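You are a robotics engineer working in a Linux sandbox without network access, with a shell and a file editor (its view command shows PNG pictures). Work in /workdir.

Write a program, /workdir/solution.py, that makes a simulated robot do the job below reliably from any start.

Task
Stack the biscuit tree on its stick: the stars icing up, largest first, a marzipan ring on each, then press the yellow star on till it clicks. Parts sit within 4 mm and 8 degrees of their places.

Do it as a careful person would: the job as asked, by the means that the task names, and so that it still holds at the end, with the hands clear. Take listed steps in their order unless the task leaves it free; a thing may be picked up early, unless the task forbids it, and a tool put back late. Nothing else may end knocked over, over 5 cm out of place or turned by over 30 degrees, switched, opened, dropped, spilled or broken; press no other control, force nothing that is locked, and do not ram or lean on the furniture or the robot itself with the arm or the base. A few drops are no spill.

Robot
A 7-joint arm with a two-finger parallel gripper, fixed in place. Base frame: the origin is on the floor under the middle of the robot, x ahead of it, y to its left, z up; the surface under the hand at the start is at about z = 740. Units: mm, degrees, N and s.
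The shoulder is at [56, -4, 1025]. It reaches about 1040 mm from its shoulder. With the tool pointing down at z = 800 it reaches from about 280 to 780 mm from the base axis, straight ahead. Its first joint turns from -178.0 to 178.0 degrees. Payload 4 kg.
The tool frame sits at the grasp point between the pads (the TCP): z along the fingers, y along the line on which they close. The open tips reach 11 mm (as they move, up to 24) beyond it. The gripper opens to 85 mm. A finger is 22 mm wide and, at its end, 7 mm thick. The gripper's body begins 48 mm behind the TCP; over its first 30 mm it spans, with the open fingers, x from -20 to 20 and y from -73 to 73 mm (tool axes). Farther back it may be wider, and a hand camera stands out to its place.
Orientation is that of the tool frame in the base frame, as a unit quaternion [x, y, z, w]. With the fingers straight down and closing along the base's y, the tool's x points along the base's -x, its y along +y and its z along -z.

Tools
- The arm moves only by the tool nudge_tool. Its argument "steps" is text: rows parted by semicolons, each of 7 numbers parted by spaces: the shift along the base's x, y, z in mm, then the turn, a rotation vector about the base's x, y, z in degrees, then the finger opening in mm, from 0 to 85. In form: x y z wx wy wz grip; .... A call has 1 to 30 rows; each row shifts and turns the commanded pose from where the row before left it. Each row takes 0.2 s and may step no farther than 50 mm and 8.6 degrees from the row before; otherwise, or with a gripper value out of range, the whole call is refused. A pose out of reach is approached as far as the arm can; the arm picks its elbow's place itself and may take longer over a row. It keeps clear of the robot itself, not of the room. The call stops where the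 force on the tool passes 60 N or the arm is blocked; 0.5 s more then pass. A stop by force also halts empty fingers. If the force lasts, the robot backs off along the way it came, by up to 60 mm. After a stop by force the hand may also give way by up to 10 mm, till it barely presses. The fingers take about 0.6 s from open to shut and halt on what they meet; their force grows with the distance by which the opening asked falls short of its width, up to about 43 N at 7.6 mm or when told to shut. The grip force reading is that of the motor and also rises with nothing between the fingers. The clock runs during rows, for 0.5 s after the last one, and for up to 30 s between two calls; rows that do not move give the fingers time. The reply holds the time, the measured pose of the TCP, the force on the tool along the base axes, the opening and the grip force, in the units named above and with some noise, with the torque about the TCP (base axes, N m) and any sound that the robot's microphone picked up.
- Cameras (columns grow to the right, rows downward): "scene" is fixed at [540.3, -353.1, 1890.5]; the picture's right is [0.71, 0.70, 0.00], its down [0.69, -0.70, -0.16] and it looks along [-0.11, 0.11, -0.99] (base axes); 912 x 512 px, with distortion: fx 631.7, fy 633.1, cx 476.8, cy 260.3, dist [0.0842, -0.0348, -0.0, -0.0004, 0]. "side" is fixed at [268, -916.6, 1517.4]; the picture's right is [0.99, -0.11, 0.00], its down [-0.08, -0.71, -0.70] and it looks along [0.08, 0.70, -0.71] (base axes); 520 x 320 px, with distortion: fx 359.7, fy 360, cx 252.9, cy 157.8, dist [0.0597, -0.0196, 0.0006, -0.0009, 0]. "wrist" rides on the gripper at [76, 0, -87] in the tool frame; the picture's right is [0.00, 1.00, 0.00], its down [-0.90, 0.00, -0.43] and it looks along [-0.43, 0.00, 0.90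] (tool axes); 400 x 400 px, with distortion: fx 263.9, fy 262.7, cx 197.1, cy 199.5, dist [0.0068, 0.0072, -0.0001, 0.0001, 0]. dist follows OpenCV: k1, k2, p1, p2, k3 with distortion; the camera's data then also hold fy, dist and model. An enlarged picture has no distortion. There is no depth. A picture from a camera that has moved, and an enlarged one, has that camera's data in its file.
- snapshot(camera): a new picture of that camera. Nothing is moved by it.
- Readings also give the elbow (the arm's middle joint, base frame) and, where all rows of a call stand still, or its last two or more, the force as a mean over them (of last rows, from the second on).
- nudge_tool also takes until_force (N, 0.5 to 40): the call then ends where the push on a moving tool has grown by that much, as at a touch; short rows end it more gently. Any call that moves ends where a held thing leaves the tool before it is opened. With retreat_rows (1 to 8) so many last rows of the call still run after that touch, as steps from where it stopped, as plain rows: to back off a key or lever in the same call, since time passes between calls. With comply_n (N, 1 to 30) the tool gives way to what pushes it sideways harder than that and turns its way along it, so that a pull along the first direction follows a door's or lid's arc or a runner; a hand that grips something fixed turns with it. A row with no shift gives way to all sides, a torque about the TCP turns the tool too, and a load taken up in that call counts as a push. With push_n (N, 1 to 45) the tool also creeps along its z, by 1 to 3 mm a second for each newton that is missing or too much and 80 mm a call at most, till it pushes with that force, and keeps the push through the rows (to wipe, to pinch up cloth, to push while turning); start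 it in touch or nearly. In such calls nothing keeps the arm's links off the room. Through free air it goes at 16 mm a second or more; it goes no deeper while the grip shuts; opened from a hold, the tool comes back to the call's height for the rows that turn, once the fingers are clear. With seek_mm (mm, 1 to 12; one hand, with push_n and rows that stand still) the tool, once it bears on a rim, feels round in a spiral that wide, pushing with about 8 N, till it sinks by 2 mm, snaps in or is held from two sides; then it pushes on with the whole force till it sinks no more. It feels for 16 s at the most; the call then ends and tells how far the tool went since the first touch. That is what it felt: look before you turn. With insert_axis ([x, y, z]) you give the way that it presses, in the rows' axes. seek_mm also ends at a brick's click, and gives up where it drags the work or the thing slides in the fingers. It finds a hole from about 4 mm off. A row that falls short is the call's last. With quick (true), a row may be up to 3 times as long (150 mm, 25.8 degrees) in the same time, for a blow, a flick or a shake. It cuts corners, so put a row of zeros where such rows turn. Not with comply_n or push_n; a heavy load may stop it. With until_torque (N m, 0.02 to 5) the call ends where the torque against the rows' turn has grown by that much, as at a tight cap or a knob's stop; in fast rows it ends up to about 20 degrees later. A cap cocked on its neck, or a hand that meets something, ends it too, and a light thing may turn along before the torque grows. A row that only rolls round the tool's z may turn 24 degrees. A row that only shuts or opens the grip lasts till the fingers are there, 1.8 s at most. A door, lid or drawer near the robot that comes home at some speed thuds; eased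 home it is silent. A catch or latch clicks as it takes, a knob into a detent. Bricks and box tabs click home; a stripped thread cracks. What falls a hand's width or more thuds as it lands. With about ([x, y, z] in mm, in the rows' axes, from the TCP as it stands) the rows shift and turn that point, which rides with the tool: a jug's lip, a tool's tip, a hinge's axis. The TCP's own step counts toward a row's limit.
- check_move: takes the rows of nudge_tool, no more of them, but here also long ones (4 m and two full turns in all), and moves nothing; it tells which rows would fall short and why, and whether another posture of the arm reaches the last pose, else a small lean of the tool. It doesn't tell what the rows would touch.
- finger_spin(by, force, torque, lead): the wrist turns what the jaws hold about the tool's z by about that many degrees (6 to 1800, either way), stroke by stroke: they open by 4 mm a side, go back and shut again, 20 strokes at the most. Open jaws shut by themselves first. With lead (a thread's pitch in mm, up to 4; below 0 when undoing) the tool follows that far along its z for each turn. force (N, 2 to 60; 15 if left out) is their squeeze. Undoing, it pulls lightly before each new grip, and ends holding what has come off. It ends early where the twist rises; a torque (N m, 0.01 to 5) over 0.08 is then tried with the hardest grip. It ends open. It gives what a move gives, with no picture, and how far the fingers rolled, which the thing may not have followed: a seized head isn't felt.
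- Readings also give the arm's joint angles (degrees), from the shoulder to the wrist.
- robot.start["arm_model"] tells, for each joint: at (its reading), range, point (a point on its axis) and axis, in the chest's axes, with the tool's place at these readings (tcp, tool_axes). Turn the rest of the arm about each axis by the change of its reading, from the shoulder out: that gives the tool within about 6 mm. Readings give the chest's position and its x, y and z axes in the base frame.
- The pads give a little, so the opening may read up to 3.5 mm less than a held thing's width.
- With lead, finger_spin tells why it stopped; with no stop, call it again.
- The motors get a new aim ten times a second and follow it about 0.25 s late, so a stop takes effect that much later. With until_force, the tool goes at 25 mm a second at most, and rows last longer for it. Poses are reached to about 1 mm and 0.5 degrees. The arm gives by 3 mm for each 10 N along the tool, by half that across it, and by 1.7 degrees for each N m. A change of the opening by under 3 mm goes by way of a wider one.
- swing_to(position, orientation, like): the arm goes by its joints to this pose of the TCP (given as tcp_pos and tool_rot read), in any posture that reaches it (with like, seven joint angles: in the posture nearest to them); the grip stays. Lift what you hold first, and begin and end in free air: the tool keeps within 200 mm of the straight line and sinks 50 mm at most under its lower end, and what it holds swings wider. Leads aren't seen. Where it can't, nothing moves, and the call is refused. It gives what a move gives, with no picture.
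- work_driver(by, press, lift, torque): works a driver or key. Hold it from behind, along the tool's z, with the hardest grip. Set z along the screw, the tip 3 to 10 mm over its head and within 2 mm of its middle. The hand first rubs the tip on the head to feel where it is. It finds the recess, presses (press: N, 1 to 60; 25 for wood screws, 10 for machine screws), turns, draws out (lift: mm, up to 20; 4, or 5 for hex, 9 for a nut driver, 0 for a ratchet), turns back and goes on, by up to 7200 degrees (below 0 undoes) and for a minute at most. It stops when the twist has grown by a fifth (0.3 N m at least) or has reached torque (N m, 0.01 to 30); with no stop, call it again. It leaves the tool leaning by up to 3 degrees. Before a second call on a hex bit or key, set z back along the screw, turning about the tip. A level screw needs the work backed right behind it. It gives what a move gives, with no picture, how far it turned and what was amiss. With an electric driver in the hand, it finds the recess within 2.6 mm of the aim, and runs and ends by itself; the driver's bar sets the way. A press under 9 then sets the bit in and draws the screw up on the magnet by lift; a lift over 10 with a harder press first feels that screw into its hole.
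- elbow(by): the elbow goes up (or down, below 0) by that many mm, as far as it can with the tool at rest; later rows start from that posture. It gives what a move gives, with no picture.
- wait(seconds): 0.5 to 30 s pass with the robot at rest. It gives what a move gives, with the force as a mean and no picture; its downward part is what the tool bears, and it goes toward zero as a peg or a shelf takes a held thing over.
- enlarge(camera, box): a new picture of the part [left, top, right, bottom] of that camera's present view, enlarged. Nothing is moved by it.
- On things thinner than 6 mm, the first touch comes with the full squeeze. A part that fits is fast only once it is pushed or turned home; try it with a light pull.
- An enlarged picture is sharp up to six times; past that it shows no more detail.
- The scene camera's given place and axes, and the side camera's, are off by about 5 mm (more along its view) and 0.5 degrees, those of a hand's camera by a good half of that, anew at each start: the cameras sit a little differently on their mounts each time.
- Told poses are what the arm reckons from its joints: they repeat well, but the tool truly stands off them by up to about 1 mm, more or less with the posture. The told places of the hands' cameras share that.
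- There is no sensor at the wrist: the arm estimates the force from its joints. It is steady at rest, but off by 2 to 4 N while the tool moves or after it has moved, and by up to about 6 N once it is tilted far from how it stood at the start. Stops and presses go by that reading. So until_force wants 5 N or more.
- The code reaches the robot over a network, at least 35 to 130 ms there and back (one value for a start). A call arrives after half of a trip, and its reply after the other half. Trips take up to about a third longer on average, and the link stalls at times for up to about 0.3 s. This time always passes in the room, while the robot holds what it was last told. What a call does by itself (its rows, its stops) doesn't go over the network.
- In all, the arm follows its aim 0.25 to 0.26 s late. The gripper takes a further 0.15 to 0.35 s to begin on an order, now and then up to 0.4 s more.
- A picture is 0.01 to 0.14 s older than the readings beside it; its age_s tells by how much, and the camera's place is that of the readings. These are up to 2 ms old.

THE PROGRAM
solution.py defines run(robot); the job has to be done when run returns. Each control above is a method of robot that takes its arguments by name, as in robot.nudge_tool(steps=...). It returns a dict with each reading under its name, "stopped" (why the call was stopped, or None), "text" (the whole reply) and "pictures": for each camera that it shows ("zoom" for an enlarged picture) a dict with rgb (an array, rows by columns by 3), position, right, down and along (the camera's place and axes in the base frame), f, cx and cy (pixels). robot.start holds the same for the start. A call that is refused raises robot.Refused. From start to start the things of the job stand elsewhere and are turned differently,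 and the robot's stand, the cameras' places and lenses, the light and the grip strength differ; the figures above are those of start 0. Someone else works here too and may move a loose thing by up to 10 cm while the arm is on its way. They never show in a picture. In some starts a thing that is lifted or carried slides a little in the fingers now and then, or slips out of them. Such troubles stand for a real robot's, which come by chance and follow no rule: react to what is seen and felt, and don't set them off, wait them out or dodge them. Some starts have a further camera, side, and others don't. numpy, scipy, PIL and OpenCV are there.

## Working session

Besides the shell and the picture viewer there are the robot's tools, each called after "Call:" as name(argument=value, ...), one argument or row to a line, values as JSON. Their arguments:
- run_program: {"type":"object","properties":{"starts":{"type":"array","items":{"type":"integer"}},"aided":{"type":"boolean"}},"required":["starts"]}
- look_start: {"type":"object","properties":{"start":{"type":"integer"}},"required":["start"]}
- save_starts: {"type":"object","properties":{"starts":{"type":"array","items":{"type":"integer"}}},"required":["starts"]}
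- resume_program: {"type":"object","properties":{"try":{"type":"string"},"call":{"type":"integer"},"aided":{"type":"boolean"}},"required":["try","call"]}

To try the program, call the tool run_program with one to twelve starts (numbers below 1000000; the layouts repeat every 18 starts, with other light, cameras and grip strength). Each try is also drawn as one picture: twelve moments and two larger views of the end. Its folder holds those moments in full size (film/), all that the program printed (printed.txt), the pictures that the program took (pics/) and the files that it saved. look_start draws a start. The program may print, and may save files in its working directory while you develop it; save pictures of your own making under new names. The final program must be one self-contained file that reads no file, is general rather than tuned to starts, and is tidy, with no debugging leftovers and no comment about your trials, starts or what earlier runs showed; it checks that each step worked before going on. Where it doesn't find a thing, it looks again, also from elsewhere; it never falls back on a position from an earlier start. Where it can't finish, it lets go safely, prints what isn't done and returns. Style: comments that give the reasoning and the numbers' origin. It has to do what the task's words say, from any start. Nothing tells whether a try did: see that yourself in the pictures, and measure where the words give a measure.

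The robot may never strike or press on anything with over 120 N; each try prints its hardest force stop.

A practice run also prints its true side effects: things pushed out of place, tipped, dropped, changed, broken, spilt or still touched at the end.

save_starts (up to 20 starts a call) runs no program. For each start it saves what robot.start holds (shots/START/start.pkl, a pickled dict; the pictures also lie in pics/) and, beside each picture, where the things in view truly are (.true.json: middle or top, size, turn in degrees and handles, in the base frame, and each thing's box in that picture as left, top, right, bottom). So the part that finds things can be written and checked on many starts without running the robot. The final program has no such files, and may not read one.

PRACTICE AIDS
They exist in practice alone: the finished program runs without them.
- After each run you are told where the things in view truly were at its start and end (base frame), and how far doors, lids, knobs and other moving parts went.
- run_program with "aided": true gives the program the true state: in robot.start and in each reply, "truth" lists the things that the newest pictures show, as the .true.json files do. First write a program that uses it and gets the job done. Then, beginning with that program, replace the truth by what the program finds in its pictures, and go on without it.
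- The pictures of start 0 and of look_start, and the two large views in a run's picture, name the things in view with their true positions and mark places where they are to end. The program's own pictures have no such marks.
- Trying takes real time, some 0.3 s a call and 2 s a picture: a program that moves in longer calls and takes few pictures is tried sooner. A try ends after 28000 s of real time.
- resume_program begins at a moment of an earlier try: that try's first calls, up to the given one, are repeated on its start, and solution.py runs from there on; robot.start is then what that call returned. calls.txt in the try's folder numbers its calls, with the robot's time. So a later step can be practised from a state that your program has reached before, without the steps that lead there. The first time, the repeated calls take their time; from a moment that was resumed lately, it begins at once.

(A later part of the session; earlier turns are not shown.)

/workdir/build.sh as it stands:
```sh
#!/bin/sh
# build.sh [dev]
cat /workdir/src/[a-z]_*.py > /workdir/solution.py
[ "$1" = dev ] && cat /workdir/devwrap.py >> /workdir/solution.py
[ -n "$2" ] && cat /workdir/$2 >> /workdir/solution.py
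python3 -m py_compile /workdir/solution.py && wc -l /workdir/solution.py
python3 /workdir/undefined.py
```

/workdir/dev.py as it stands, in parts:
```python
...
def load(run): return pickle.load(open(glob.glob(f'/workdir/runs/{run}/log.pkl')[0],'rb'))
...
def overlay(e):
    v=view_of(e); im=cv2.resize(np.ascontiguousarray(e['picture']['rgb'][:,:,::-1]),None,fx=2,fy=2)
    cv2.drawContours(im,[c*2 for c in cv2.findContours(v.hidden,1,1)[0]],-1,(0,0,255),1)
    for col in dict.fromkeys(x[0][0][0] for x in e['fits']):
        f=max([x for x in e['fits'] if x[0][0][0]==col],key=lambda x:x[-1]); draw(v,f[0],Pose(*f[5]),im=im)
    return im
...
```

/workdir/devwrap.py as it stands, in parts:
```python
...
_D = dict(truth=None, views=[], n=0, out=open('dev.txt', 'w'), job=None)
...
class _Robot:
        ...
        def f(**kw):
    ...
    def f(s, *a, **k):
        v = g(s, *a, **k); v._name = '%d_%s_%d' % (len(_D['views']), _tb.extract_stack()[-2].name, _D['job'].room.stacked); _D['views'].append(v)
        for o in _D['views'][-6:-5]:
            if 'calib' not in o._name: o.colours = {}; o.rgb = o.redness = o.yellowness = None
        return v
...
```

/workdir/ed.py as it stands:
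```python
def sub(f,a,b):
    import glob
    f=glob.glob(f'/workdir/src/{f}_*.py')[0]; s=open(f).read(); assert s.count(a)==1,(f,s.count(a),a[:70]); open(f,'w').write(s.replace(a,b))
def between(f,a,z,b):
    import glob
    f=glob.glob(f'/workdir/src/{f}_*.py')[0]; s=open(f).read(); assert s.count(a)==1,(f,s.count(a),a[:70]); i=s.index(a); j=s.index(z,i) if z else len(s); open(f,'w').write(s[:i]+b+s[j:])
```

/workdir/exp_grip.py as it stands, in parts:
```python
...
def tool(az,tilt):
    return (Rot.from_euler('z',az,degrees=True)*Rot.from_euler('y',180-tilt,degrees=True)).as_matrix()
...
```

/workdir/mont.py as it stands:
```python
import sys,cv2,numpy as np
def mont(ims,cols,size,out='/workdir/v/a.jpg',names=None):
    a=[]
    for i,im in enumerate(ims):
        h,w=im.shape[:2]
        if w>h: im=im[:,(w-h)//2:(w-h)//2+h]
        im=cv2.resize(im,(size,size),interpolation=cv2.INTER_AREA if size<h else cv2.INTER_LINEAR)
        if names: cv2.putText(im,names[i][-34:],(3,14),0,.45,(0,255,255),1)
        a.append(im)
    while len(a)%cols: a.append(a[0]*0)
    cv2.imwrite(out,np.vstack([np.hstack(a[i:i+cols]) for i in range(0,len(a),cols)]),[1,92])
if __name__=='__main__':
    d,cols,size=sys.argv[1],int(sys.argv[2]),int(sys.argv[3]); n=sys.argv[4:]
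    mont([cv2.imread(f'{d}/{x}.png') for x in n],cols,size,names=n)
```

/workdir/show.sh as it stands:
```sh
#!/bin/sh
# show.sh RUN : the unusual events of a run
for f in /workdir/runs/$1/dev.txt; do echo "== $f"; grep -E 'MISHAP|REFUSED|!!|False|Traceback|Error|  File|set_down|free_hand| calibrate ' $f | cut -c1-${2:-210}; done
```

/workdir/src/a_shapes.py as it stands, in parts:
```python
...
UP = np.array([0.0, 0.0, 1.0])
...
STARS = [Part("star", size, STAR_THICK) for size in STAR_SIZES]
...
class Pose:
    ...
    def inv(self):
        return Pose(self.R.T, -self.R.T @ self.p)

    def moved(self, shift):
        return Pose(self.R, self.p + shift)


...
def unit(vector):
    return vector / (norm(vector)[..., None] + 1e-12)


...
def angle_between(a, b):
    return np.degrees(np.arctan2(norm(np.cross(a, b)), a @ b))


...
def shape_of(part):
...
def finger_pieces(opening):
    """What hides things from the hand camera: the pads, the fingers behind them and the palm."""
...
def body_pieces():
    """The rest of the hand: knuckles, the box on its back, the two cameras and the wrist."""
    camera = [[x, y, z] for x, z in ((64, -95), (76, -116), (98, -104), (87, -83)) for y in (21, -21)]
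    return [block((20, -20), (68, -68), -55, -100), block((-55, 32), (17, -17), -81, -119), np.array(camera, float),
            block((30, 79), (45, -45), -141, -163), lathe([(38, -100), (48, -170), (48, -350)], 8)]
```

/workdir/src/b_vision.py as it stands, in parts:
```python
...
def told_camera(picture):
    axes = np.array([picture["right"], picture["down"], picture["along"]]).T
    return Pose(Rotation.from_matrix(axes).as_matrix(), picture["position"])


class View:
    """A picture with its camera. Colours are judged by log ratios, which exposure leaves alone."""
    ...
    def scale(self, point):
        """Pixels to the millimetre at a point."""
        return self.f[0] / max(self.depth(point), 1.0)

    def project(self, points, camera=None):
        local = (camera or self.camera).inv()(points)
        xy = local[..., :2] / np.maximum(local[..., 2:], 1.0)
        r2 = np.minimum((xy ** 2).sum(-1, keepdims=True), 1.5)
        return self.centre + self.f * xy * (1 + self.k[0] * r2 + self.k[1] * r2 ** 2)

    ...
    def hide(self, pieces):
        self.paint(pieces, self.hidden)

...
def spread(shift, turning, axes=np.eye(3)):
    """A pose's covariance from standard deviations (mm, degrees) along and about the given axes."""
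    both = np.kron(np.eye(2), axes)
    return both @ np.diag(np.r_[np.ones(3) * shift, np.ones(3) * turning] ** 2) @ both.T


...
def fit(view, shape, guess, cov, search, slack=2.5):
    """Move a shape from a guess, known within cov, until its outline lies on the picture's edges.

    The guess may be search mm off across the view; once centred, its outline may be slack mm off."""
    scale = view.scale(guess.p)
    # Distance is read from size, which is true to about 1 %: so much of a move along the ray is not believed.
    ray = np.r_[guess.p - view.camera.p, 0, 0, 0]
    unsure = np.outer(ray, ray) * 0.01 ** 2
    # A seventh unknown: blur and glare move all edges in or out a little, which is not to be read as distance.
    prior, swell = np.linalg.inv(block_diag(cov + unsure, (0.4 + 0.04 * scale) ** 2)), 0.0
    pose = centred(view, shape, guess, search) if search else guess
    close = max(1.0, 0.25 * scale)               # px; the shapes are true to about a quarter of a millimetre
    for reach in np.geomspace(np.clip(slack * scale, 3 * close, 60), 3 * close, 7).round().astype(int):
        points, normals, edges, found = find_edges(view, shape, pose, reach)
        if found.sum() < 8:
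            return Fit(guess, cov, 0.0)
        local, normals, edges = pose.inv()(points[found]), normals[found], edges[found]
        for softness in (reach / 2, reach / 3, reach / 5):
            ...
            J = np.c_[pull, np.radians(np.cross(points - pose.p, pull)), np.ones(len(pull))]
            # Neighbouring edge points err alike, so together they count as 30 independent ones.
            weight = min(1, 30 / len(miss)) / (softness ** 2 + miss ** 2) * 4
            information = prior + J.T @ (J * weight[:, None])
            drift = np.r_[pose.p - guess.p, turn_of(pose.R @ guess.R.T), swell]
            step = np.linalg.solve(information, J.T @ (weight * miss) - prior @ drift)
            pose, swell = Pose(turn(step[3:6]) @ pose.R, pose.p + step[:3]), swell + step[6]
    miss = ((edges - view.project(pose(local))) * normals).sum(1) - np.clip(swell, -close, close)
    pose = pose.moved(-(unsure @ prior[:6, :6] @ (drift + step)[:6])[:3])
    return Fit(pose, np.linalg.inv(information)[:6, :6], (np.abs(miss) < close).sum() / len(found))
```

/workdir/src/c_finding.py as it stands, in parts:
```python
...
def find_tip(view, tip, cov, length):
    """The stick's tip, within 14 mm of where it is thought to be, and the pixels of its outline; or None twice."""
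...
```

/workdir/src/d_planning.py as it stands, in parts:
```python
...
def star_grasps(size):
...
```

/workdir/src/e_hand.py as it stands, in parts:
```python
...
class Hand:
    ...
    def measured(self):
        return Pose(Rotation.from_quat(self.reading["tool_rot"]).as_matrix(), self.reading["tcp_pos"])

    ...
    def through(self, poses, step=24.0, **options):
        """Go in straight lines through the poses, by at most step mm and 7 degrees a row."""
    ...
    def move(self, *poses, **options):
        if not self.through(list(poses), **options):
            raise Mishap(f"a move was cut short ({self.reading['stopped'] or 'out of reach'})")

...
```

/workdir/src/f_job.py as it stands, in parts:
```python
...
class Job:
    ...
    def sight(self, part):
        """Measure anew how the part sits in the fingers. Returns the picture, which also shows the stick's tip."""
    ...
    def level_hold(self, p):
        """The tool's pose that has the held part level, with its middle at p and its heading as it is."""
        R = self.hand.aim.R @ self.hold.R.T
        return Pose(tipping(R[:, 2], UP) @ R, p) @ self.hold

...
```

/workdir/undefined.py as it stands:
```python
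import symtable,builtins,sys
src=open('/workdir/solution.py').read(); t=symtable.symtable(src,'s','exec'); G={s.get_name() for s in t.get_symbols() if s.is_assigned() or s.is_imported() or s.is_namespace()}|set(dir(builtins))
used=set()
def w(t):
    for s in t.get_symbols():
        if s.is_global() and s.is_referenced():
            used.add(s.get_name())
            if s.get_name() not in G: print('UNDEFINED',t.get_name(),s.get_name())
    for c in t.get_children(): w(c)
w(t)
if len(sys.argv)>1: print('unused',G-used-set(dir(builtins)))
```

```bash
cd /workdir; ./show.sh '011_start[13]' 190; grep -n -B22 -A3 'slipped out' runs/011_start1/dev.txt | cut -c1-170 | head -30
```

```text
== /workdir/runs/011_start1/dev.txt
   29 #17 calibrate [ 1.9 -0.  -2.5] [0.26, -0.07, 0.05] tip [ 594.  -300.7  926.8]
  148 #79    . nudge [371.8, -510.4, 860.4] F [1.9, -0.4, -0.1] g 47.4 0.0 [-55  53  30  66 -44  77 -57] !! stopped in row 8: the held thing left the tool; the commanded pose is now the meas
  151 #79 MISHAP over_tip a move was cut short (stopped in row 8: the held thing left the tool; the commanded pose is now the measured one) | 28_over_tip_2
  154 #81 free_hand True
  157 #85 sees_seated False 31_sees_seated_2 green n6 m0.09 p[ 595.2 -301.4  786.7] d[ 1.1 -0.5 -0.1] tilt3.0 ERR[ 0.2 -1.4 21.7] t0
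  166 #90 sees_seated False 34_sees_seated_2 green n6 m0.09 p[ 595.9 -299.7  786.5] d[ 1.2  0.6 -0.4] tilt0.7 ERR[ 0.9  0.3 21.5] t0
  173 #93 add False
  193 #106    . nudge [361.4, -484.7, 832.5] F [0.9, 0.9, -0.1] g 47.4 0.1 [-59  46  -8  79  16  55  91] !! stopped in row 3: the held thing left the tool; the commanded pose is now the meas
  194 #106 MISHAP over_tip a move was cut short (stopped in row 3: the held thing left the tool; the commanded pose is now the measured one) | 39_over_tip_2
  197 #108 free_hand True
  202 #112 sees_seated False 42_sees_seated_2 green n6 m0.09 p[ 594.1 -300.4  783.9] d[-0.6 -0.6 -2.9] tilt4.5 ERR[-0.9 -0.4 18.9] t0
  212 #117 sees_seated False 45_sees_seated_2 green n6 m0.10 p[ 595.  -301.2  786.6] d[ 1.  -0.5 -0.2] tilt3.4 ERR[ 0.  -1.2 21.6] t0
  219 #120 add False
  318 #175    . nudge [573.0, -454.3, 789.0] F [-0.9, -0.1, -0.4] g 41.3 0.1 [-43  67 -20  44  30  72 137] !! stopped in row 3: the held thing left the tool; the commanded pose is now the me
  323 #177 MISHAP take the fingers didn't close on it properly | 63_reach_for_4 green n2 m0.96 p[ 573.9 -485.7  758.8] d[ 0.4 -0.3 -0.8] tilt20.5 ERR[ 0.9  0.3 -1.2] t21
  326 #179 free_hand False
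  326 #179 add False
  351 #194 MISHAP over_tip it is held so that it can't go down the stick | 68_over_tip_4
  359 #198 set_down None
  359 #198 free_hand False
  359 #198 add False
  479 #265    . nudge [568.1, -325.0, 917.5] F [1.5, -0.8, 1.7] g 35.8 0.0 [-38  42  12  74 -35  65 -83] !! heard: crash stopped in row 2: the held thing left the tool; the commanded pose is
  481 #265 MISHAP sight it slipped out of the fingers | 88_sight_6 green n1 m0.90 p[ 595.5 -299.9  929.4] d[0.9 0.9 1.7] tilt4.0 ERR[ 0.5  0.1 -1.6] t4
  484 #267 free_hand True
  486 #271 sees_seated False 91_sees_seated_6 green n6 m0.11 p[ 595.5 -302.   830.3] d[ 1.  -1.4 -0.6] tilt1.4 ERR[ 2.5 -1.  21.3] t0
  496 #276 sees_seated False 94_sees_seated_6 green n6 m0.12 p[ 594.8 -299.5  831. ] d[0.2 0.6 0.2] tilt7.3 ERR[ 1.8  1.5 22. ] t0
  502 #279 add False
  609 #325 MISHAP add it is nowhere to be seen | 122_survey_6
  614 #327 free_hand False
== /workdir/runs/011_start3/dev.txt
   34 #21 calibrate [ 1.1 -1.8 -0.4] [-0.01, -0.31, 0.14] tip [ 624.8 -100.2  926.9]
   80 #45 sees_seated False 19_sees_seated_0 green n6 m0.09 p[ 623.4 -101.8  765.1] d[-0.7 -1.   0.2] tilt3.6 ERR[  6.4 -20.8 -41.9] t70
   84 #49 sees_seated False 22_sees_seated_0 green n6 m0.16 p[ 622.8 -101.6  765.1] d[-1.6 -1.6  0.2] tilt1.8 ERR[  5.8 -20.6 -41.9] t70
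   93 #54 sees_seated False 25_sees_seated_0 green n6 m0.04 p[629.  -97.2 770.2] d[3.6 2.2 5.3] tilt6.5 ERR[ 12.  -16.2 -36.8] t70
   99 #57 add False
  180 #97 MISHAP add it is nowhere to be seen | 49_survey_0
  185 #99 free_hand False
260-  447 #246 sees_seated True 82_sees_seated_5 cream n1 m0.99 p[ 595.6 -300.6  818.9] d[ 0.8 -0.4 -0.9] tilt1.0 ERR[ 0.6 -0.6 -1.1] t0
261-  447 #246 add True
262-  447 #247    . nudge [597.1, -293.9, 1007.9] F [-0.7, -2.0, -0.8] g 33.6 0.1 [-25  46 -28  57  50  90  75] 
263-  448 #248    . swing [811.9, -115.8, 1007.0] F [0.3, -0.1, 0.2] g 33.6 0.1 [-11  48  -2  45  -3  62  11] 
264-  452 #250 inspect 84_inspect_6 green n3 m0.93 p[ 842.  -113.   762.2] d[-0.2  0.2 -2.4] tilt1.3 ERR[ 1.   0.  -0.8] t0
265-  452 #250 plan star 78 cost 1.7 lean 25 width 42 q[ -19.   71.    0.   37.  -25.   61. -111.]
266-  452 #251    . nudge [819.2, -139.6, 883.9] F [0.0, -0.8, 0.1] g 84.8 0.1 [ -16   66   11   30  -33   74 -113] 
267-  460 #252    . nudge [819.9, -139.2, 829.8] F [0.2, -0.1, 0.1] g 84.8 0.0 [ -16   68   10   34  -34   68 -110] 
268-  462 #253 reach_for 85_reach_for_6 green n2 m0.92 p[ 841.1 -114.2  762.4] d[-1.  -1.3 -0.4] tilt0.3 ERR[ 0.1 -1.2 -0.6] t0
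269-  462 #254    . nudge [819.6, -139.7, 828.5] F [0.3, 0.3, -0.4] g 52.8 0.0 [ -16   68   10   34  -33   68 -110] 
270-  464 #255    . nudge [818.6, -140.8, 783.6] F [0.7, -0.3, 0.6] g 52.8 0.0 [ -16   71    9   37  -34   63 -107] 
271-  466 #256    . nudge [818.6, -140.7, 783.7] F [1.2, -0.6, 1.2] g 44.2 0.1 [ -16   71    9   37  -34   63 -107] 
272-  468 #257    . nudge [818.6, -140.7, 783.8] F [1.0, -0.1, 1.2] g 41.9 15.7 [ -16   71    9   37  -34   63 -107] 
273-  470 #258    . nudge [818.8, -140.9, 829.2] F [0.8, -0.1, 0.1] g 41.9 15.7 [ -16   68   10   34  -33   68 -110] 
274-  471 #258 take 85_reach_for_6 green n2 m0.92 p[ 841.1 -114.2  762.4] d[-1.  -1.3 -0.4] tilt0.3 ERR[ 0.1 -1.2 -0.6] t0
275-  471 #260    . nudge [570.7, -324.2, 986.3] F [1.2, -1.7, 0.7] g 41.9 15.6 [-38  39  12  66 -34  75 -87] 
276-  476 #261 sight 87_sight_6 green n1 m0.85 p[ 597.3 -300.1  965.1] d[ 1.5 -0.   0. ] tilt0.7 ERR[-0.7 -1.1 -0.9] t0
277-  476 #261 over_tip 87_sight_6 green n1 m0.85 p[ 597.3 -300.1  965.1] d[ 1.5 -0.   0. ] tilt0.7 ERR[-0.7 -1.1 -0.9] t0 wood n2 m1.00 p[ 594.4 -300.8  926.6] d[-0.4 -0
278-  476 #262    . nudge [568.8, -324.3, 961.6] F [0.2, -1.0, 0.0] g 41.9 15.9 [-38  40  12  70 -35  71 -85] 
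279-  478 #263    . nudge [568.0, -324.7, 949.2] F [-0.5, -1.4, 1.3] g 41.9 15.4 [-38  41  12  71 -35  69 -84] 
280-  479 #264 sight 88_sight_6 green n1 m0.90 p[ 595.5 -299.9  929.4] d[0.9 0.9 1.7] tilt4.0 ERR[ 0.5  0.1 -1.6] t4
281-  479 #265    . nudge [568.1, -325.0, 917.5] F [1.5, -0.8, 1.7] g 35.8 0.0 [-38  42  12  74 -35  65 -83] !! heard: crash stopped in row 2: the held thing left the too
282:  481 #265 MISHAP sight it slipped out of the fingers | 88_sight_6 green n1 m0.90 p[ 595.5 -299.9  929.4] d[0.9 0.9 1.7] tilt4.0 ERR[ 0.5  0.1 -1.6] t4
283-  481 #266    . nudge [568.0, -324.7, 916.7] F [1.6, -0.7, 1.9] g 47.4 0.0 [-38  42  12  73 -35  66 -83] 
284-  482 #267    . nudge [568.6, -324.7, 947.8] F [-0.5, -1.1, 1.4] g 47.4 0.2 [-37  41  13  71 -34  69 -85] 
285-  484 #267 free_hand True
```

```bash
cd /workdir && sed -n '/plan star 108/,/sees_seated/p' runs/011_start3/dev.txt | cut -c1-220| head -24
```

```text
   46 #27 plan star 108 cost 0.2 lean 20 width 57 q[ 10.  60.   0.  62.  23.  51. 105.]
   46 #28    . nudge [745.1, 21.5, 881.0] F [0.7, 2.6, -0.9] g 85.2 0.1 [  3  54 -16  57  35  65 102] 
   54 #29    . nudge [745.9, 21.0, 825.3] F [-0.6, 0.3, -0.7] g 85.2 0.1 [  3  57 -15  60  36  59  99] 
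   55 #30 reach_for 15_reach_for_0 green n2 m0.86 p[777.6  -9.9 762.7] d[ 0.2 -0.1 -0.1] tilt0.3 ERR[-1.4  0.1 -0.3] t0
   55 #31    . nudge [745.6, 20.9, 825.8] F [-1.1, 1.0, -1.8] g 68.0 0.0 [  3  57 -15  60  36  59  99] 
   56 #32    . nudge [745.7, 20.9, 781.0] F [0.8, 0.7, -2.1] g 68.0 0.1 [  4  61 -14  62  37  54  97] 
   59 #33    . nudge [745.7, 20.9, 781.1] F [1.1, 1.1, -1.5] g 59.2 0.1 [  4  61 -14  62  37  54  97] 
   60 #34    . nudge [745.7, 21.0, 781.3] F [1.3, 1.7, -1.1] g 57.1 12.9 [  4  61 -14  62  37  54  97] 
   62 #35    . nudge [745.1, 20.7, 826.5] F [0.4, 1.3, -1.7] g 57.1 12.9 [  3  57 -15  60  36  59 100] 
   64 #35 take 15_reach_for_0 green n2 m0.86 p[777.6  -9.9 762.7] d[ 0.2 -0.1 -0.1] tilt0.3 ERR[-1.4  0.1 -0.3] t0
   64 #37    . nudge [612.7, -57.5, 995.1] F [-0.1, 2.2, -0.7] g 57.1 12.5 [ -1  35 -11  70  27  77  82] 
   68 #38 sight 17_sight_0 green n1 m0.79 p[ 623.  -101.   976.7] d[-0.9 -0.7  0.1] tilt0.2 ERR[-1.   1.  -0.3] t0
   68 #38 over_tip 17_sight_0 green n1 m0.79 p[ 623.  -101.   976.7] d[-0.9 -0.7  0.1] tilt0.2 ERR[-1.   1.  -0.3] t0 wood n2 m0.78 p[ 624.1 -100.8  927.2] d[-0.8 -0.6  0.3] tilt0.0 ERR[-0.9 -0.8  0.2] t0
   68 #39    . nudge [613.8, -57.6, 958.6] F [0.6, 1.8, -0.4] g 57.1 12.7 [ -1  37 -10  74  28  72  80] 
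   69 #40    . nudge [614.0, -56.7, 946.8] F [1.5, 4.9, -0.3] g 57.1 12.8 [ -1  38 -10  76  28  70  79] 
   70 #41 sight 18_sight_0 green n1 m0.81 p[ 624.1 -101.   929.9] d[-0.  -0.9  1.6] tilt2.5 ERR[-0.9  0.  -1.1] t3
   70 #42    . nudge [613.6, -57.6, 785.0] F [0.7, 2.2, -0.7] g 56.8 11.3 [-1 50 -8 84 32 50 71] 
   78 #43    . nudge [613.5, -57.5, 784.9] F [0.8, 2.3, -0.7] g 68.3 0.0 [-1 50 -8 84 32 50 71] 
   79 #44    . nudge [613.8, -57.4, 815.0] F [0.9, 1.1, -0.4] g 68.3 0.0 [-2 47 -9 83 31 54 73] 
   80 #45 sees_seated False 19_sees_seated_0 green n6 m0.09 p[ 623.4 -101.8  765.1] d[-0.7 -1.   0.2] tilt3.6 ERR[  6.4 -20.8 -41.9] t70
```

```bash
cd /workdir && sed -n '36,40p' runs/011_start3/calls.txt | cut -c1-90; python3 -c "
from dev import *
L=load('011_start3'); e=L[17]; f=e['fits'][0]
h=Pose(*f[5]).inv()@Pose(*e['tool']); m=Pose(*e['tool']).inv()@Pose(*e['camera']); s=L[16]
open('state3.py','w').write('''
def _state(robot):
    R=_Robot(robot); r=robot.wait(seconds=.5); r['pictures']={c:robot.snapshot(camera=c)['pictures'][c] for c in ('wrist','scene')}; R.start=r
    j=Job(R); j.hold=Pose(%s,%s); j.hand.mount=Pose(%s,%s); j.hand.cast=%s; j.scene_cast=%s; j.scene_shift=np.array(%s); j.room.tip=np.array([624.8,-100.2,926.9]); j.hand.opening=52.0
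    return j
'''%(h.R.tolist(),h.p.tolist(),m.R.tolist(),m.p.tolist(),[float(x) for x in e['cast']],[float(x) for x in s['cast']],(s['camera'][1]-s['picture']['position']).tolist()))
print([g.width for g in star_grasps(108)][0])
"
cat state3.py > x1.py; cat >> x1.py <<'E'
def _scene(j,p,r):
    w=View(j.robot.start['pictures']['scene'],told_camera(j.robot.start['pictures']['scene']).moved(j.scene_shift)); u=w.project(p); k=int(r*w.scale(p))
    pic=j.robot.enlarge(camera='scene',box=[int(u[0])-k,int(u[1])-k,int(u[0])+k,int(u[1])+k])['pictures']['zoom']
    v=View(pic,told_camera(pic).moved(j.scene_shift),j.scene_cast); v._name='%d_scene'%len(_D['views']); v.tool=j.hand.measured(); _D['views'].append(v)
    v.hide([v.tool(q) for q in finger_pieces(j.hand.reading['grip_width'])+body_pieces()]); return v
def _run(R):
    j=_state(R.r); h=j.hand; part=STARS[0]; start=j.room.tip+5*UP
    np.set_printoptions(precision=2)
    al=unit((h.aim@h.mount).R[:,2]*[1,1,0]); ac=np.cross(UP,al); B=np.array([al,ac,UP])
    for a,c in ((0,0),(-1,0),(1,0),(-2,0),(0,1.5),(0,-1.5),(2,0)):
        s=start+a*al+c*ac
        h.move(j.level_hold(s+3*UP),step=12); v=j.sight(part); p0=v.tool@j.hold.inv()
        sv=_scene(j,s,62); f=fit(sv,shape_of(part),p0,spread([8,8,.5],1),12)
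        for dz in (5,):
            ok=h.through([j.level_hold(s-dz*UP)],step=4,until_force=7); v=j.sight(part); p=v.tool@j.hold.inv()
            print(a,c,'above',B@(p0.p-start),'scene',B@(f.pose.p-p0.p),'m%.2f'%f.match,ok,'then',B@(p.p-start),'tilt %.1f'%angle_between(UP,p.R[:,2]))
        h.move(h.aim.moved(12*UP),step=4); j.sight(part)
    h.move(h.aim.moved(10*UP-100*al)); sv=_scene(j,start,62); print(find_tip(sv,j.room.tip,spread([8,8,.3],.1),150)[0])
E
./build.sh dev x1.py
```

```text
36 63.7 s snapshot
37 67.7 s nudge_tool
38 67.8 s enlarge
39 69.0 s nudge_tool
40 70.4 s nudge_tool
57.05521727353283
1631 /workdir/solution.py
```

Call:
resume_program(
  try="011_start3",
  call=37,
  aided=true,
)

```text
start 3: the program ran to its end; ended at 96 s after 54 calls; force stops 0; side effects: tree star0 is still touched; picture: runs/012_start3/film.png
truly, at the start (base frame, mm): tree stand middle [625.0, -100.0, 834.0], turned -126.0 degrees; star biscuit middle [779.0, -10.0, 763.0], turned -134.0 degrees; marzipan ring middle [647.0, 197.0, 746.0], turned -90.0 degrees; star biscuit middle [512.0, 7.0, 745.0], turned 142.0 degrees; marzipan ring middle [466.0, -88.0, 746.0], turned 140.0 degrees; star biscuit middle [473.0, -296.0, 763.0], turned 144.0 degrees; marzipan ring middle [730.0, 204.0, 764.0], turned -55.0 degrees; star biscuit middle [846.0, 174.0, 755.0], turned -48.0 degrees; marzipan ring middle [672.0, -224.0, 746.0], turned 103.0 degrees; star biscuit middle [302.0, -338.0, 763.0], turned -148.0 degrees; marzipan ring middle [242.0, -182.0, 746.0], turned -38.0 degrees; star biscuit middle [684.0, 98.0, 763.0], turned -145.0 degrees; marzipan ring middle [345.0, -252.0, 764.0], turned 73.0 degrees; star biscuit middle [868.0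, -103.0, 745.0], turned 77.0 degrees; marzipan ring middle [426.0, -377.0, 764.0], turned 36.0 degrees; sugar star middle [608.0, -342.0, 763.0], turned -146.0 degrees
truly, at the end (base frame, mm): tree stand middle [625.0, -100.0, 834.0], turned -126.0 degrees; star biscuit middle [615.0, -2.0, 952.0], turned -166.0 degrees; marzipan ring middle [647.0, 197.0, 746.0], turned -90.0 degrees; star biscuit middle [512.0, 7.0, 745.0], turned 142.0 degrees; marzipan ring middle [466.0, -88.0, 746.0], turned 140.0 degrees; star biscuit middle [473.0, -296.0, 763.0], turned 144.0 degrees; marzipan ring middle [730.0, 204.0, 764.0], turned -55.0 degrees; star biscuit middle [846.0, 174.0, 755.0], turned -48.0 degrees; marzipan ring middle [672.0, -224.0, 746.0], turned 103.0 degrees; star biscuit middle [302.0, -338.0, 763.0], turned -148.0 degrees; marzipan ring middle [242.0, -182.0, 746.0], turned -38.0 degrees; star biscuit middle [684.0, 98.0, 763.0], turned -145.0 degrees; marzipan ring middle [345.0, -252.0, 764.0], turned 73.0 degrees; star biscuit middle [868.0, -103.0, 745.0], turned 77.0 degrees; marzipan ring middle [426.0, -377.0, 764.0], turned 36.0 degrees; sugar star middle [608.0, -342.0, 763.0], turned -146.0 degrees
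0 0 above [ 0.67 -0.49  1.96] scene [-0.58  0.07  0.03] m0.88 True then [ 0.69 -0.06 -5.56] tilt 0.9
-1 0 above [-0.64 -0.74  2.5 ] scene [-0.86  0.34  0.03] m0.89 True then [-0.13 -0.89 -5.59] tilt 0.4
1 0 above [ 1.48 -0.12  1.53] scene [-1.48  0.24  0.03] m0.89 True then [ 1.   -0.19 -5.79] tilt 0.2
-2 0 above [-1.99 -0.7   1.54] scene [-1.64  0.2   0.03] m0.88 True then [-0.51 -0.52 -3.44] tilt 3.4
0 1.5 above [0.12 0.99 2.17] scene [-1.87  0.18  0.03] m0.91 True then [ 0.54  0.9  -5.79] tilt 0.2
0 -1.5 above [ 0.92 -2.18  2.52] scene [-1.7   0.19  0.03] m0.90 True then [ 1.27 -0.93 -3.28] tilt 3.7
2 0 above [2.48 0.13 2.55] scene [-2.15  0.23  0.03] m0.90 True then [ 2.97 -0.19 -2.73] tilt 4.6
Fit(pose=<<run_path>.Pose object at 0x7fb0f61b35f0>, cov=array([[ 2.6 , -2.26, 10.26,  0.04,  0.04, -0.  ],
       [-2.26,  1.97, -8.94, -0.03, -0.04,  0.  ],
       [10.26, -8.94, 40.57,  0.14,  0.17, -0.  ],
       [ 0.04, -0.03,  0.14,  0.  ,  0.  , -0.  ],
       [ 0.04, -0.04,  0.17,  0.  ,  0.  ,  0.  ],
       [-0.  ,  0.  , -0.  , -0.  ,  0.  ,  0.01]]), match=np.float64(0.88))
stacked 0 real 44 cpu 3
```

```bash
cd /workdir && python3 dev.py 012_start3 4 380 1 11 19 $(python3 -c "
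from dev import *
print(len(load('012_start3'))-1)"); grep -E 'nudge' runs/012_start3/dev.txt | cut -c10-75 | head -22; python3 -c "
from dev import *
L=load('012_start3')
for e in L:
    if 'scene' in e['name']: f=max(e['fits'],key=lambda x:x[-1]); print(f[5][1],(Pose(*e['tool']).inv()@Pose(*f[5])).p,(Pose(*e['tool']).inv()@Pose(*f[1])).p)
"
```

```text
   . nudge [613.8, -57.4, 952.5] F [0.9, 3.2, -1.2] g 57.1 12.8 [ 
   . nudge [614.5, -56.9, 944.4] F [2.6, 2.5, -0.7] g 57.1 12.1 [ 
   . nudge [614.2, -57.3, 957.7] F [1.0, 1.0, -2.0] g 57.1 12.6 [ 
   . nudge [613.9, -55.4, 953.1] F [1.8, 0.2, -1.7] g 57.1 12.6 [ 
    . nudge [613.6, -55.6, 945.2] F [1.5, 0.7, -1.5] g 57.1 12.3 [
    . nudge [614.6, -55.4, 957.5] F [1.1, 1.3, -1.1] g 57.1 12.5 [
    . nudge [614.8, -57.1, 952.5] F [0.4, 2.5, -1.1] g 57.1 13.0 [
    . nudge [614.4, -56.7, 944.8] F [0.3, 2.2, -1.0] g 57.1 12.8 [
    . nudge [614.4, -57.2, 957.4] F [0.4, 1.0, -1.4] g 56.8 12.4 [
    . nudge [613.8, -53.5, 953.0] F [1.6, 1.0, -1.0] g 56.8 13.0 [
    . nudge [614.1, -54.3, 945.3] F [2.1, 1.3, 0.2] g 56.8 12.4 [ 
    . nudge [614.0, -54.1, 957.6] F [1.1, 1.2, -1.2] g 56.8 13.2 [
    . nudge [615.8, -55.9, 953.6] F [1.6, 1.5, -0.6] g 56.8 12.8 [
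    . nudge [615.7, -56.6, 945.1] F [-0.3, 1.1, 0.6] g 56.8 12.3 [
    . nudge [615.7, -55.9, 957.8] F [0.4, 0.5, -1.4] g 56.8 12.8 [
    . nudge [612.9, -57.3, 953.9] F [-0.4, 1.1, -2.1] g 56.8 12.8 
    . nudge [613.7, -56.9, 945.2] F [0.1, 1.7, -0.6] g 56.8 13.0 [
    . nudge [613.0, -57.1, 957.4] F [-0.9, 1.2, -0.6] g 56.8 12.3 
    . nudge [615.4, -59.4, 953.8] F [0.2, 0.2, -1.2] g 56.8 12.8 [
    . nudge [614.7, -59.1, 945.6] F [0.5, 1.9, -0.1] g 56.8 13.2 [
    . nudge [614.9, -60.1, 957.3] F [1.0, 0.9, -1.7] g 56.8 12.4 [
    . nudge [604.2, 39.5, 966.7] F [0.4, -0.9, -0.5] g 56.8 12.6 [
[ 624.39 -100.33  933.89] [-34.79   5.52  32.57] [-35.32   5.45  32.8 ]
[624.25 -98.74 934.44] [-34.96   5.33  32.91] [-35.75   4.98  33.25]
[ 624.91 -100.19  933.46] [-34.55   5.25  33.17] [-35.92   5.    33.72]
[623.91 -96.64 933.47] [-34.45   5.13  33.65] [-35.97   4.91  34.25]
[625.78 -98.34 934.11] [-35.77   4.97  31.24] [-37.54   4.77  31.82]
[622.74 -99.64 934.45] [-35.62   4.93  31.22] [-37.23   4.72  31.75]
[ 625.19 -100.49  934.49] [-36.41   5.03  28.39] [-38.49   4.77  28.92]
[624.47 -98.71 926.92] [-126.84    4.31   70.62] [-128.32    4.46   70.98]
```

View /workdir/v/a.jpg

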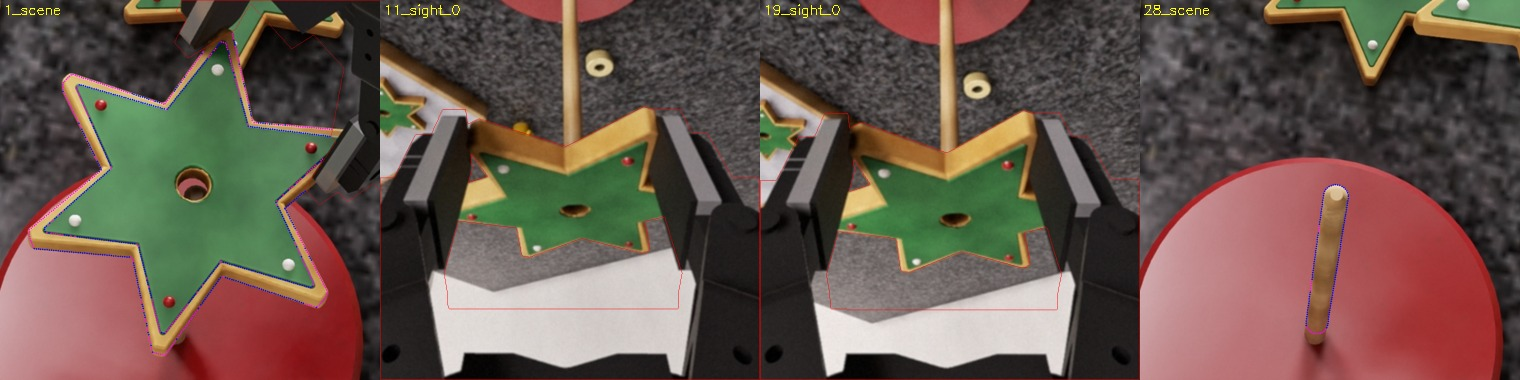

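```bash
cd /workdir && cat > e2.py <<'E'
from ed import *
between('b','    # Distance is read from size','    # A seventh','')
sub('b','block_diag(cov + unsure,','block_diag(cov,')
sub('b','''    pose = pose.moved(-(unsure @ prior[:6, :6] @ (drift + step)[:6])[:3])
''','')
E
python3 e2.py; python3 - <<'E'
s=open('/workdir/x1.py').read(); s=s[:s.index('    for a,c in')]
s+='''    j.sight(part); j.sight(part)
    h.move(j.level_hold(start+3*UP),step=12); h.through([j.level_hold(start-8*UP)],step=4,until_force=7); z=8
    for a,c in ((0,0),(1,0),(1,0),(1.5,0),(1.5,0),(2,0),(2,0),(0,0),(-1,0),(-1.5,0),(-1.5,0),(-2,0),(-2,0),(0,1.5),(0,1.5),(0,2),(0,2),(0,-1.5),(0,-2)):
        z+=8; s=start+a*al+c*ac
        ok=h.through([j.level_hold(s-z*UP)],step=4,until_force=7); v=j.sight(part); p=v.tool@j.hold.inv()
        print(a,c,ok,B@(p.p-start),'tilt %.1f'%angle_between(UP,p.R[:,2]),h.reading['force'],[(t['centre'][:2],t['tilt']) for t in _D['truth'][:2]])
'''
open('/workdir/x2.py','w').write(s)
E
./build.sh dev x2.py
```

```text
1624 /workdir/solution.py
```

Call:
resume_program(
  try="011_start3",
  call=37,
  aided=true,
)

```text
start 3: the program ran to its end; ended at 94 s after 45 calls; force stops 0; side effects: tree star0 is still touched; picture: runs/013_start3/film.png
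truly, at the start (base frame, mm): tree stand middle [625.0, -100.0, 834.0], turned -126.0 degrees; star biscuit middle [779.0, -10.0, 763.0], turned -134.0 degrees; marzipan ring middle [647.0, 197.0, 746.0], turned -90.0 degrees; star biscuit middle [512.0, 7.0, 745.0], turned 142.0 degrees; marzipan ring middle [466.0, -88.0, 746.0], turned 140.0 degrees; star biscuit middle [473.0, -296.0, 763.0], turned 144.0 degrees; marzipan ring middle [730.0, 204.0, 764.0], turned -55.0 degrees; star biscuit middle [846.0, 174.0, 755.0], turned -48.0 degrees; marzipan ring middle [672.0, -224.0, 746.0], turned 103.0 degrees; star biscuit middle [302.0, -338.0, 763.0], turned -148.0 degrees; marzipan ring middle [242.0, -182.0, 746.0], turned -38.0 degrees; star biscuit middle [684.0, 98.0, 763.0], turned -145.0 degrees; marzipan ring middle [345.0, -252.0, 764.0], turned 73.0 degrees; star biscuit middle [868.0, -103.0, 745.0], turned 77.0 degrees; marzipan ring middle [426.0, -377.0, 764.0], turned 36.0 degrees; sugar star middle [608.0, -342.0, 763.0], turned -146.0 degrees
truly, at the end (base frame, mm): tree stand middle [625.0, -100.0, 834.0], turned -126.0 degrees; star biscuit middle [624.0, -100.0, 772.0], turned -166.0 degrees; marzipan ring middle [647.0, 197.0, 746.0], turned -90.0 degrees; star biscuit middle [512.0, 7.0, 745.0], turned 142.0 degrees; marzipan ring middle [466.0, -88.0, 746.0], turned 140.0 degrees; star biscuit middle [473.0, -296.0, 763.0], turned 144.0 degrees; marzipan ring middle [730.0, 204.0, 764.0], turned -55.0 degrees; star biscuit middle [846.0, 174.0, 755.0], turned -48.0 degrees; marzipan ring middle [672.0, -224.0, 746.0], turned 103.0 degrees; star biscuit middle [302.0, -338.0, 763.0], turned -148.0 degrees; marzipan ring middle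 [242.0, -182.0, 746.0], turned -38.0 degrees; star biscuit middle [684.0, 98.0, 763.0], turned -145.0 degrees; marzipan ring middle [345.0, -252.0, 764.0], turned 73.0 degrees; star biscuit middle [868.0, -103.0, 745.0], turned 77.0 degrees; marzipan ring middle [426.0, -377.0, 764.0], turned 36.0 degrees; sugar star middle [608.0, -342.0, 763.0], turned -146.0 degrees
0 0 True [  0.12  -0.05 -16.94] tilt 0.2 [0.8, 0.8, -1.2] [([625.0, -100.0], 0), ([625.0, -101.0], 0)]
1 0 True [  0.69  -0.68 -25.21] tilt 0.2 [1.1, 0.9, -1.6] [([625.0, -100.0], 0), ([625.0, -101.0], 0)]
1 0 True [  0.93  -0.08 -32.76] tilt 0.2 [2.0, 1.7, -0.7] [([625.0, -100.0], 0), ([626.0, -101.0], 0)]
1.5 0 True [  0.62  -0.61 -40.72] tilt 0.2 [1.6, 3.3, 0.5] [([625.0, -100.0], 0), ([625.0, -101.0], 0)]
1.5 0 True [  1.57  -0.02 -49.01] tilt 0.3 [1.3, 5.0, 0.5] [([625.0, -100.0], 0), ([626.0, -101.0], 0)]
2 0 True [  1.09  -0.32 -57.41] tilt 0.3 [0.7, 3.4, 0.1] [([625.0, -100.0], 0), ([625.0, -101.0], 0)]
2 0 True [  0.95  -0.55 -65.  ] tilt 0.2 [2.2, 3.3, -1.0] [([625.0, -100.0], 0), ([625.0, -101.0], 0)]
0 0 True [ -0.01  -0.09 -73.  ] tilt 0.2 [2.0, 1.0, -1.0] [([625.0, -100.0], 0), ([626.0, -100.0], 0)]
-1 0 True [ -1.06  -0.54 -81.34] tilt 0.3 [1.4, 0.8, -1.1] [([625.0, -100.0], 0), ([625.0, -99.0], 0)]
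-1.5 0 True [ -0.64  -0.32 -89.17] tilt 0.2 [2.1, -0.1, -0.6] [([625.0, -100.0], 0), ([625.0, -99.0], 0)]
-1.5 0 True [ -0.72  -0.54 -97.14] tilt 0.1 [2.9, -0.3, 0.4] [([625.0, -100.0], 0), ([625.0, -99.0], 0)]
-2 0 True [  -0.76   -0.33 -104.67] tilt 0.4 [1.7, -1.5, 1.7] [([625.0, -100.0], 0), ([625.0, -99.0], 1)]
-2 0 True [  -0.34   -0.15 -111.38] tilt 1.8 [2.3, -2.3, 1.7] [([625.0, -100.0], 0), ([625.0, -99.0], 2)]
0 1.5 True [  -0.45    0.94 -121.44] tilt 0.6 [-0.5, 0.6, -1.1] [([625.0, -100.0], 0), ([626.0, -100.0], 1)]
0 1.5 True [  -0.34    0.51 -129.48] tilt 0.6 [-0.9, 1.1, -0.9] [([625.0, -100.0], 0), ([626.0, -100.0], 1)]
0 2 True [  -0.27    0.6  -137.7 ] tilt 0.5 [-1.2, 1.3, 0.7] [([625.0, -100.0], 0), ([626.0, -100.0], 1)]
0 2 True [   0.33    1.09 -143.05] tilt 2.4 [-0.8, 0.3, -0.6] [([625.0, -100.0], 0), ([626.0, -100.0], 2)]
0 -1.5 True [  -0.31   -0.66 -157.41] tilt 5.9 [1.8, -0.7, -1.2] [([625.0, -100.0], 0), ([625.0, -100.0], 6)]
0 -2 True [  -0.38   -1.07 -161.17] tilt 0.9 [2.8, 0.0, -0.1] [([625.0, -100.0], 0), ([624.0, -100.0], 1)]
stacked 0 real 35 cpu 1
```

```bash
cd /workdir && for s in 12 2; do grep -E 'MISHAP' runs/011_start$s/dev.txt | cut -c1-260; done; sed -n '/plan star 98/,/sees_seated True/p' runs/011_start1/dev.txt | grep -E 'plan|reach_for |inspect|g [45][0-9]\.[0-9] [1-9]|sight|left' | cut -c1-135; python3 - <<'E'
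from dev import *
ims=[];n=[]
for r,idx in (('011_start12','MISHAP sight'),('011_start2','MISHAP sight|tip can')):
    import re
    L=load(r)
    for l in open(f'runs/{r}/dev.txt'):
        if re.search(idx,l):
            i=int(l.split('| ')[1].split('_')[0]); i-=2*('tip can' in l); ims.append(overlay(L[i])); n.append(r+' '+L[i]['name'])
L=load('011_start1')
for i in (27,63,67): ims.append(overlay(L[i])); n.append(L[i]['name'])
mont(ims,4,380,names=n)
E
```

```text
   80 #44 MISHAP sight it can't be made out in the fingers | 19_sight_0 green n10 m0.08 p[ 544.1 -255.6  867.2] d[0.  1.8 3.6] tilt3.8 ERR[  3.1   2.4 -55.8] t22
  215 #119 MISHAP sight it can't be made out in the fingers | 41_sight_2 green n10 m0.11 p[ 550.2 -269.1  833. ] d[  9.9  -7.1 -13.9] tilt25.1 ERR[  8.2 -11.1  68. ] t0
  173 #91 MISHAP sight it can't be made out in the fingers | 33_sight_2 green n10 m0.27 p[606.6 -80.5 807.7] d[  2.5   5.7 -15.3] tilt82.4 ERR[-3.4 35.5 42.7] t0
  457 #245 MISHAP take the fingers didn't close on it properly | 82_reach_for_6 green n2 m0.52 p[901.5  81.9 760.2] d[ 2.6  1.  -0.8] tilt28.8 ERR[ 2.5 -0.1 -1.8] t30
  525 #278 MISHAP reach_for it is no longer where it was | 92_reach_for_7 cream n2 m0.00 p[ 510.7 -301.5  763.7] d[0. 0. 0.] tilt0.0 ERR[-0.3 -0.5 -0.3] t0
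  555 #298 MISHAP over_tip the stick's tip can't be made out | 99_over_tip_7
  708 #388 MISHAP over_tip the stick's tip can't be made out | 127_over_tip_10
  811 #444 MISHAP reach_for it is no longer where it was | 144_reach_for_12 green n2 m0.11 p[779.1 -37.6 763.4] d[ 10.5 -13.6   0.8] tilt0.8 ERR[-11.9  32.4   0.4] t0
  128 #68 plan star 98 cost 0.3 lean 20 width 52 q[-78.  59.   0.  66. -21.  63. -58.]
  140 #72 reach_for 27_reach_for_2 green n2 m0.99 p[ 307.6 -520.5  744.5] d[-0.3 -0.4 -0.2] tilt0.2 ERR[ 0.6 -0.5 -0.5] t0
  145 #76    . nudge [277.8, -547.3, 764.5] F [0.1, 0.3, -0.2] g 51.8 15.6 [-66  62  28  67 -45  72 -45] 
  147 #77    . nudge [277.7, -546.7, 809.4] F [0.9, -0.3, 0.1] g 51.8 16.0 [-64  58  30  66 -45  76 -46] 
  148 #79    . nudge [371.8, -510.4, 860.4] F [1.9, -0.4, -0.1] g 47.4 0.0 [-55  53  30  66 -44  77 -57] !! stopped in row 8: the held 
  151 #79 MISHAP over_tip a move was cut short (stopped in row 8: the held thing left the tool; the commanded pose is now the measured 
  177 #96 inspect 37_inspect_2 green n3 m0.98 p[ 329.2 -519.7  753.9] d[-0.5 -0.6 -0.5] tilt12.8 ERR[ 0.2  0.3 -1.1] t13
  177 #96 plan star 98 cost 0.3 lean 20 width 52 q[-56.  50.   0.  81.   9.  48.  95.]
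  184 #99 reach_for 38_reach_for_2 green n2 m0.98 p[ 329.5 -519.9  753.8] d[ 0.2 -0.2 -0.8] tilt12.7 ERR[ 0.5  0.1 -1.2] t13
  190 #103    . nudge [348.9, -489.8, 782.5] F [0.7, 0.8, 0.5] g 51.8 16.2 [-60  50  -7  81  17  49  90] 
  193 #106    . nudge [361.4, -484.7, 832.5] F [0.9, 0.9, -0.1] g 47.4 0.1 [-59  46  -8  79  16  55  91] !! stopped in row 3: the held 
  194 #106 MISHAP over_tip a move was cut short (stopped in row 3: the held thing left the tool; the commanded pose is now the measured
  223 #123 inspect 48_inspect_2 green n3 m0.98 p[ 336.2 -503.2  751.5] d[0.3 0.3 6.6] tilt16.1 ERR[ 0.2  0.8 -6.5] t16
  223 #123 plan star 98 cost 0.3 lean 20 width 52 q[-56.  49.   0.  82.   5.  48.  99.]
  230 #126 reach_for 49_reach_for_2 green n2 m0.98 p[ 336.1 -503.7  756.7] d[-0.1 -0.4 -0.4] tilt16.0 ERR[ 0.1  0.3 -1.3] t16
  236 #130    . nudge [353.5, -474.6, 787.6] F [-0.1, 0.3, -0.2] g 51.8 15.9 [-61  49  -9  83  14  48  93] 
  237 #131    . nudge [354.1, -474.3, 831.9] F [0.1, 0.3, -0.9] g 51.8 16.3 [-62  45 -10  81  13  54  94] 
  239 #133    . nudge [593.5, -260.7, 992.8] F [-0.6, 0.0, -1.3] g 51.8 15.4 [-22  40 -12  63  28  78  88] 
  244 #134 sight 51_sight_2 green n1 m0.89 p[ 593.2 -300.2  969.5] d[-1.5  0.5 -2.9] tilt4.0 ERR[ 1.2  1.8 -0.5] t4
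  244 #134 over_tip 51_sight_2 green n1 m0.89 p[ 593.2 -300.2  969.5] d[-1.5  0.5 -2.9] tilt4.0 ERR[ 1.2  1.8 -0.5] t4 wood n2 m0.98 p[
  244 #135    . nudge [596.1, -258.4, 960.0] F [-0.7, -0.6, -0.9] g 51.8 15.6 [-19  41 -10  67  32  74  83] 
  245 #136    . nudge [596.0, -258.3, 947.8] F [-1.7, 0.6, 0.0] g 51.8 16.0 [-19  42 -10  69  32  72  82] 
  246 #137 sight 52_sight_2 green n1 m0.92 p[ 595.3 -300.9  929.2] d[ 0.  -1.2  1.3] tilt2.5 ERR[ 0.3  0.1 -0.8] t2
  246 #138    . nudge [595.4, -258.0, 807.7] F [0.2, -0.1, -0.6] g 51.8 16.5 [-19  52  -8  77  34  56  75] 
```

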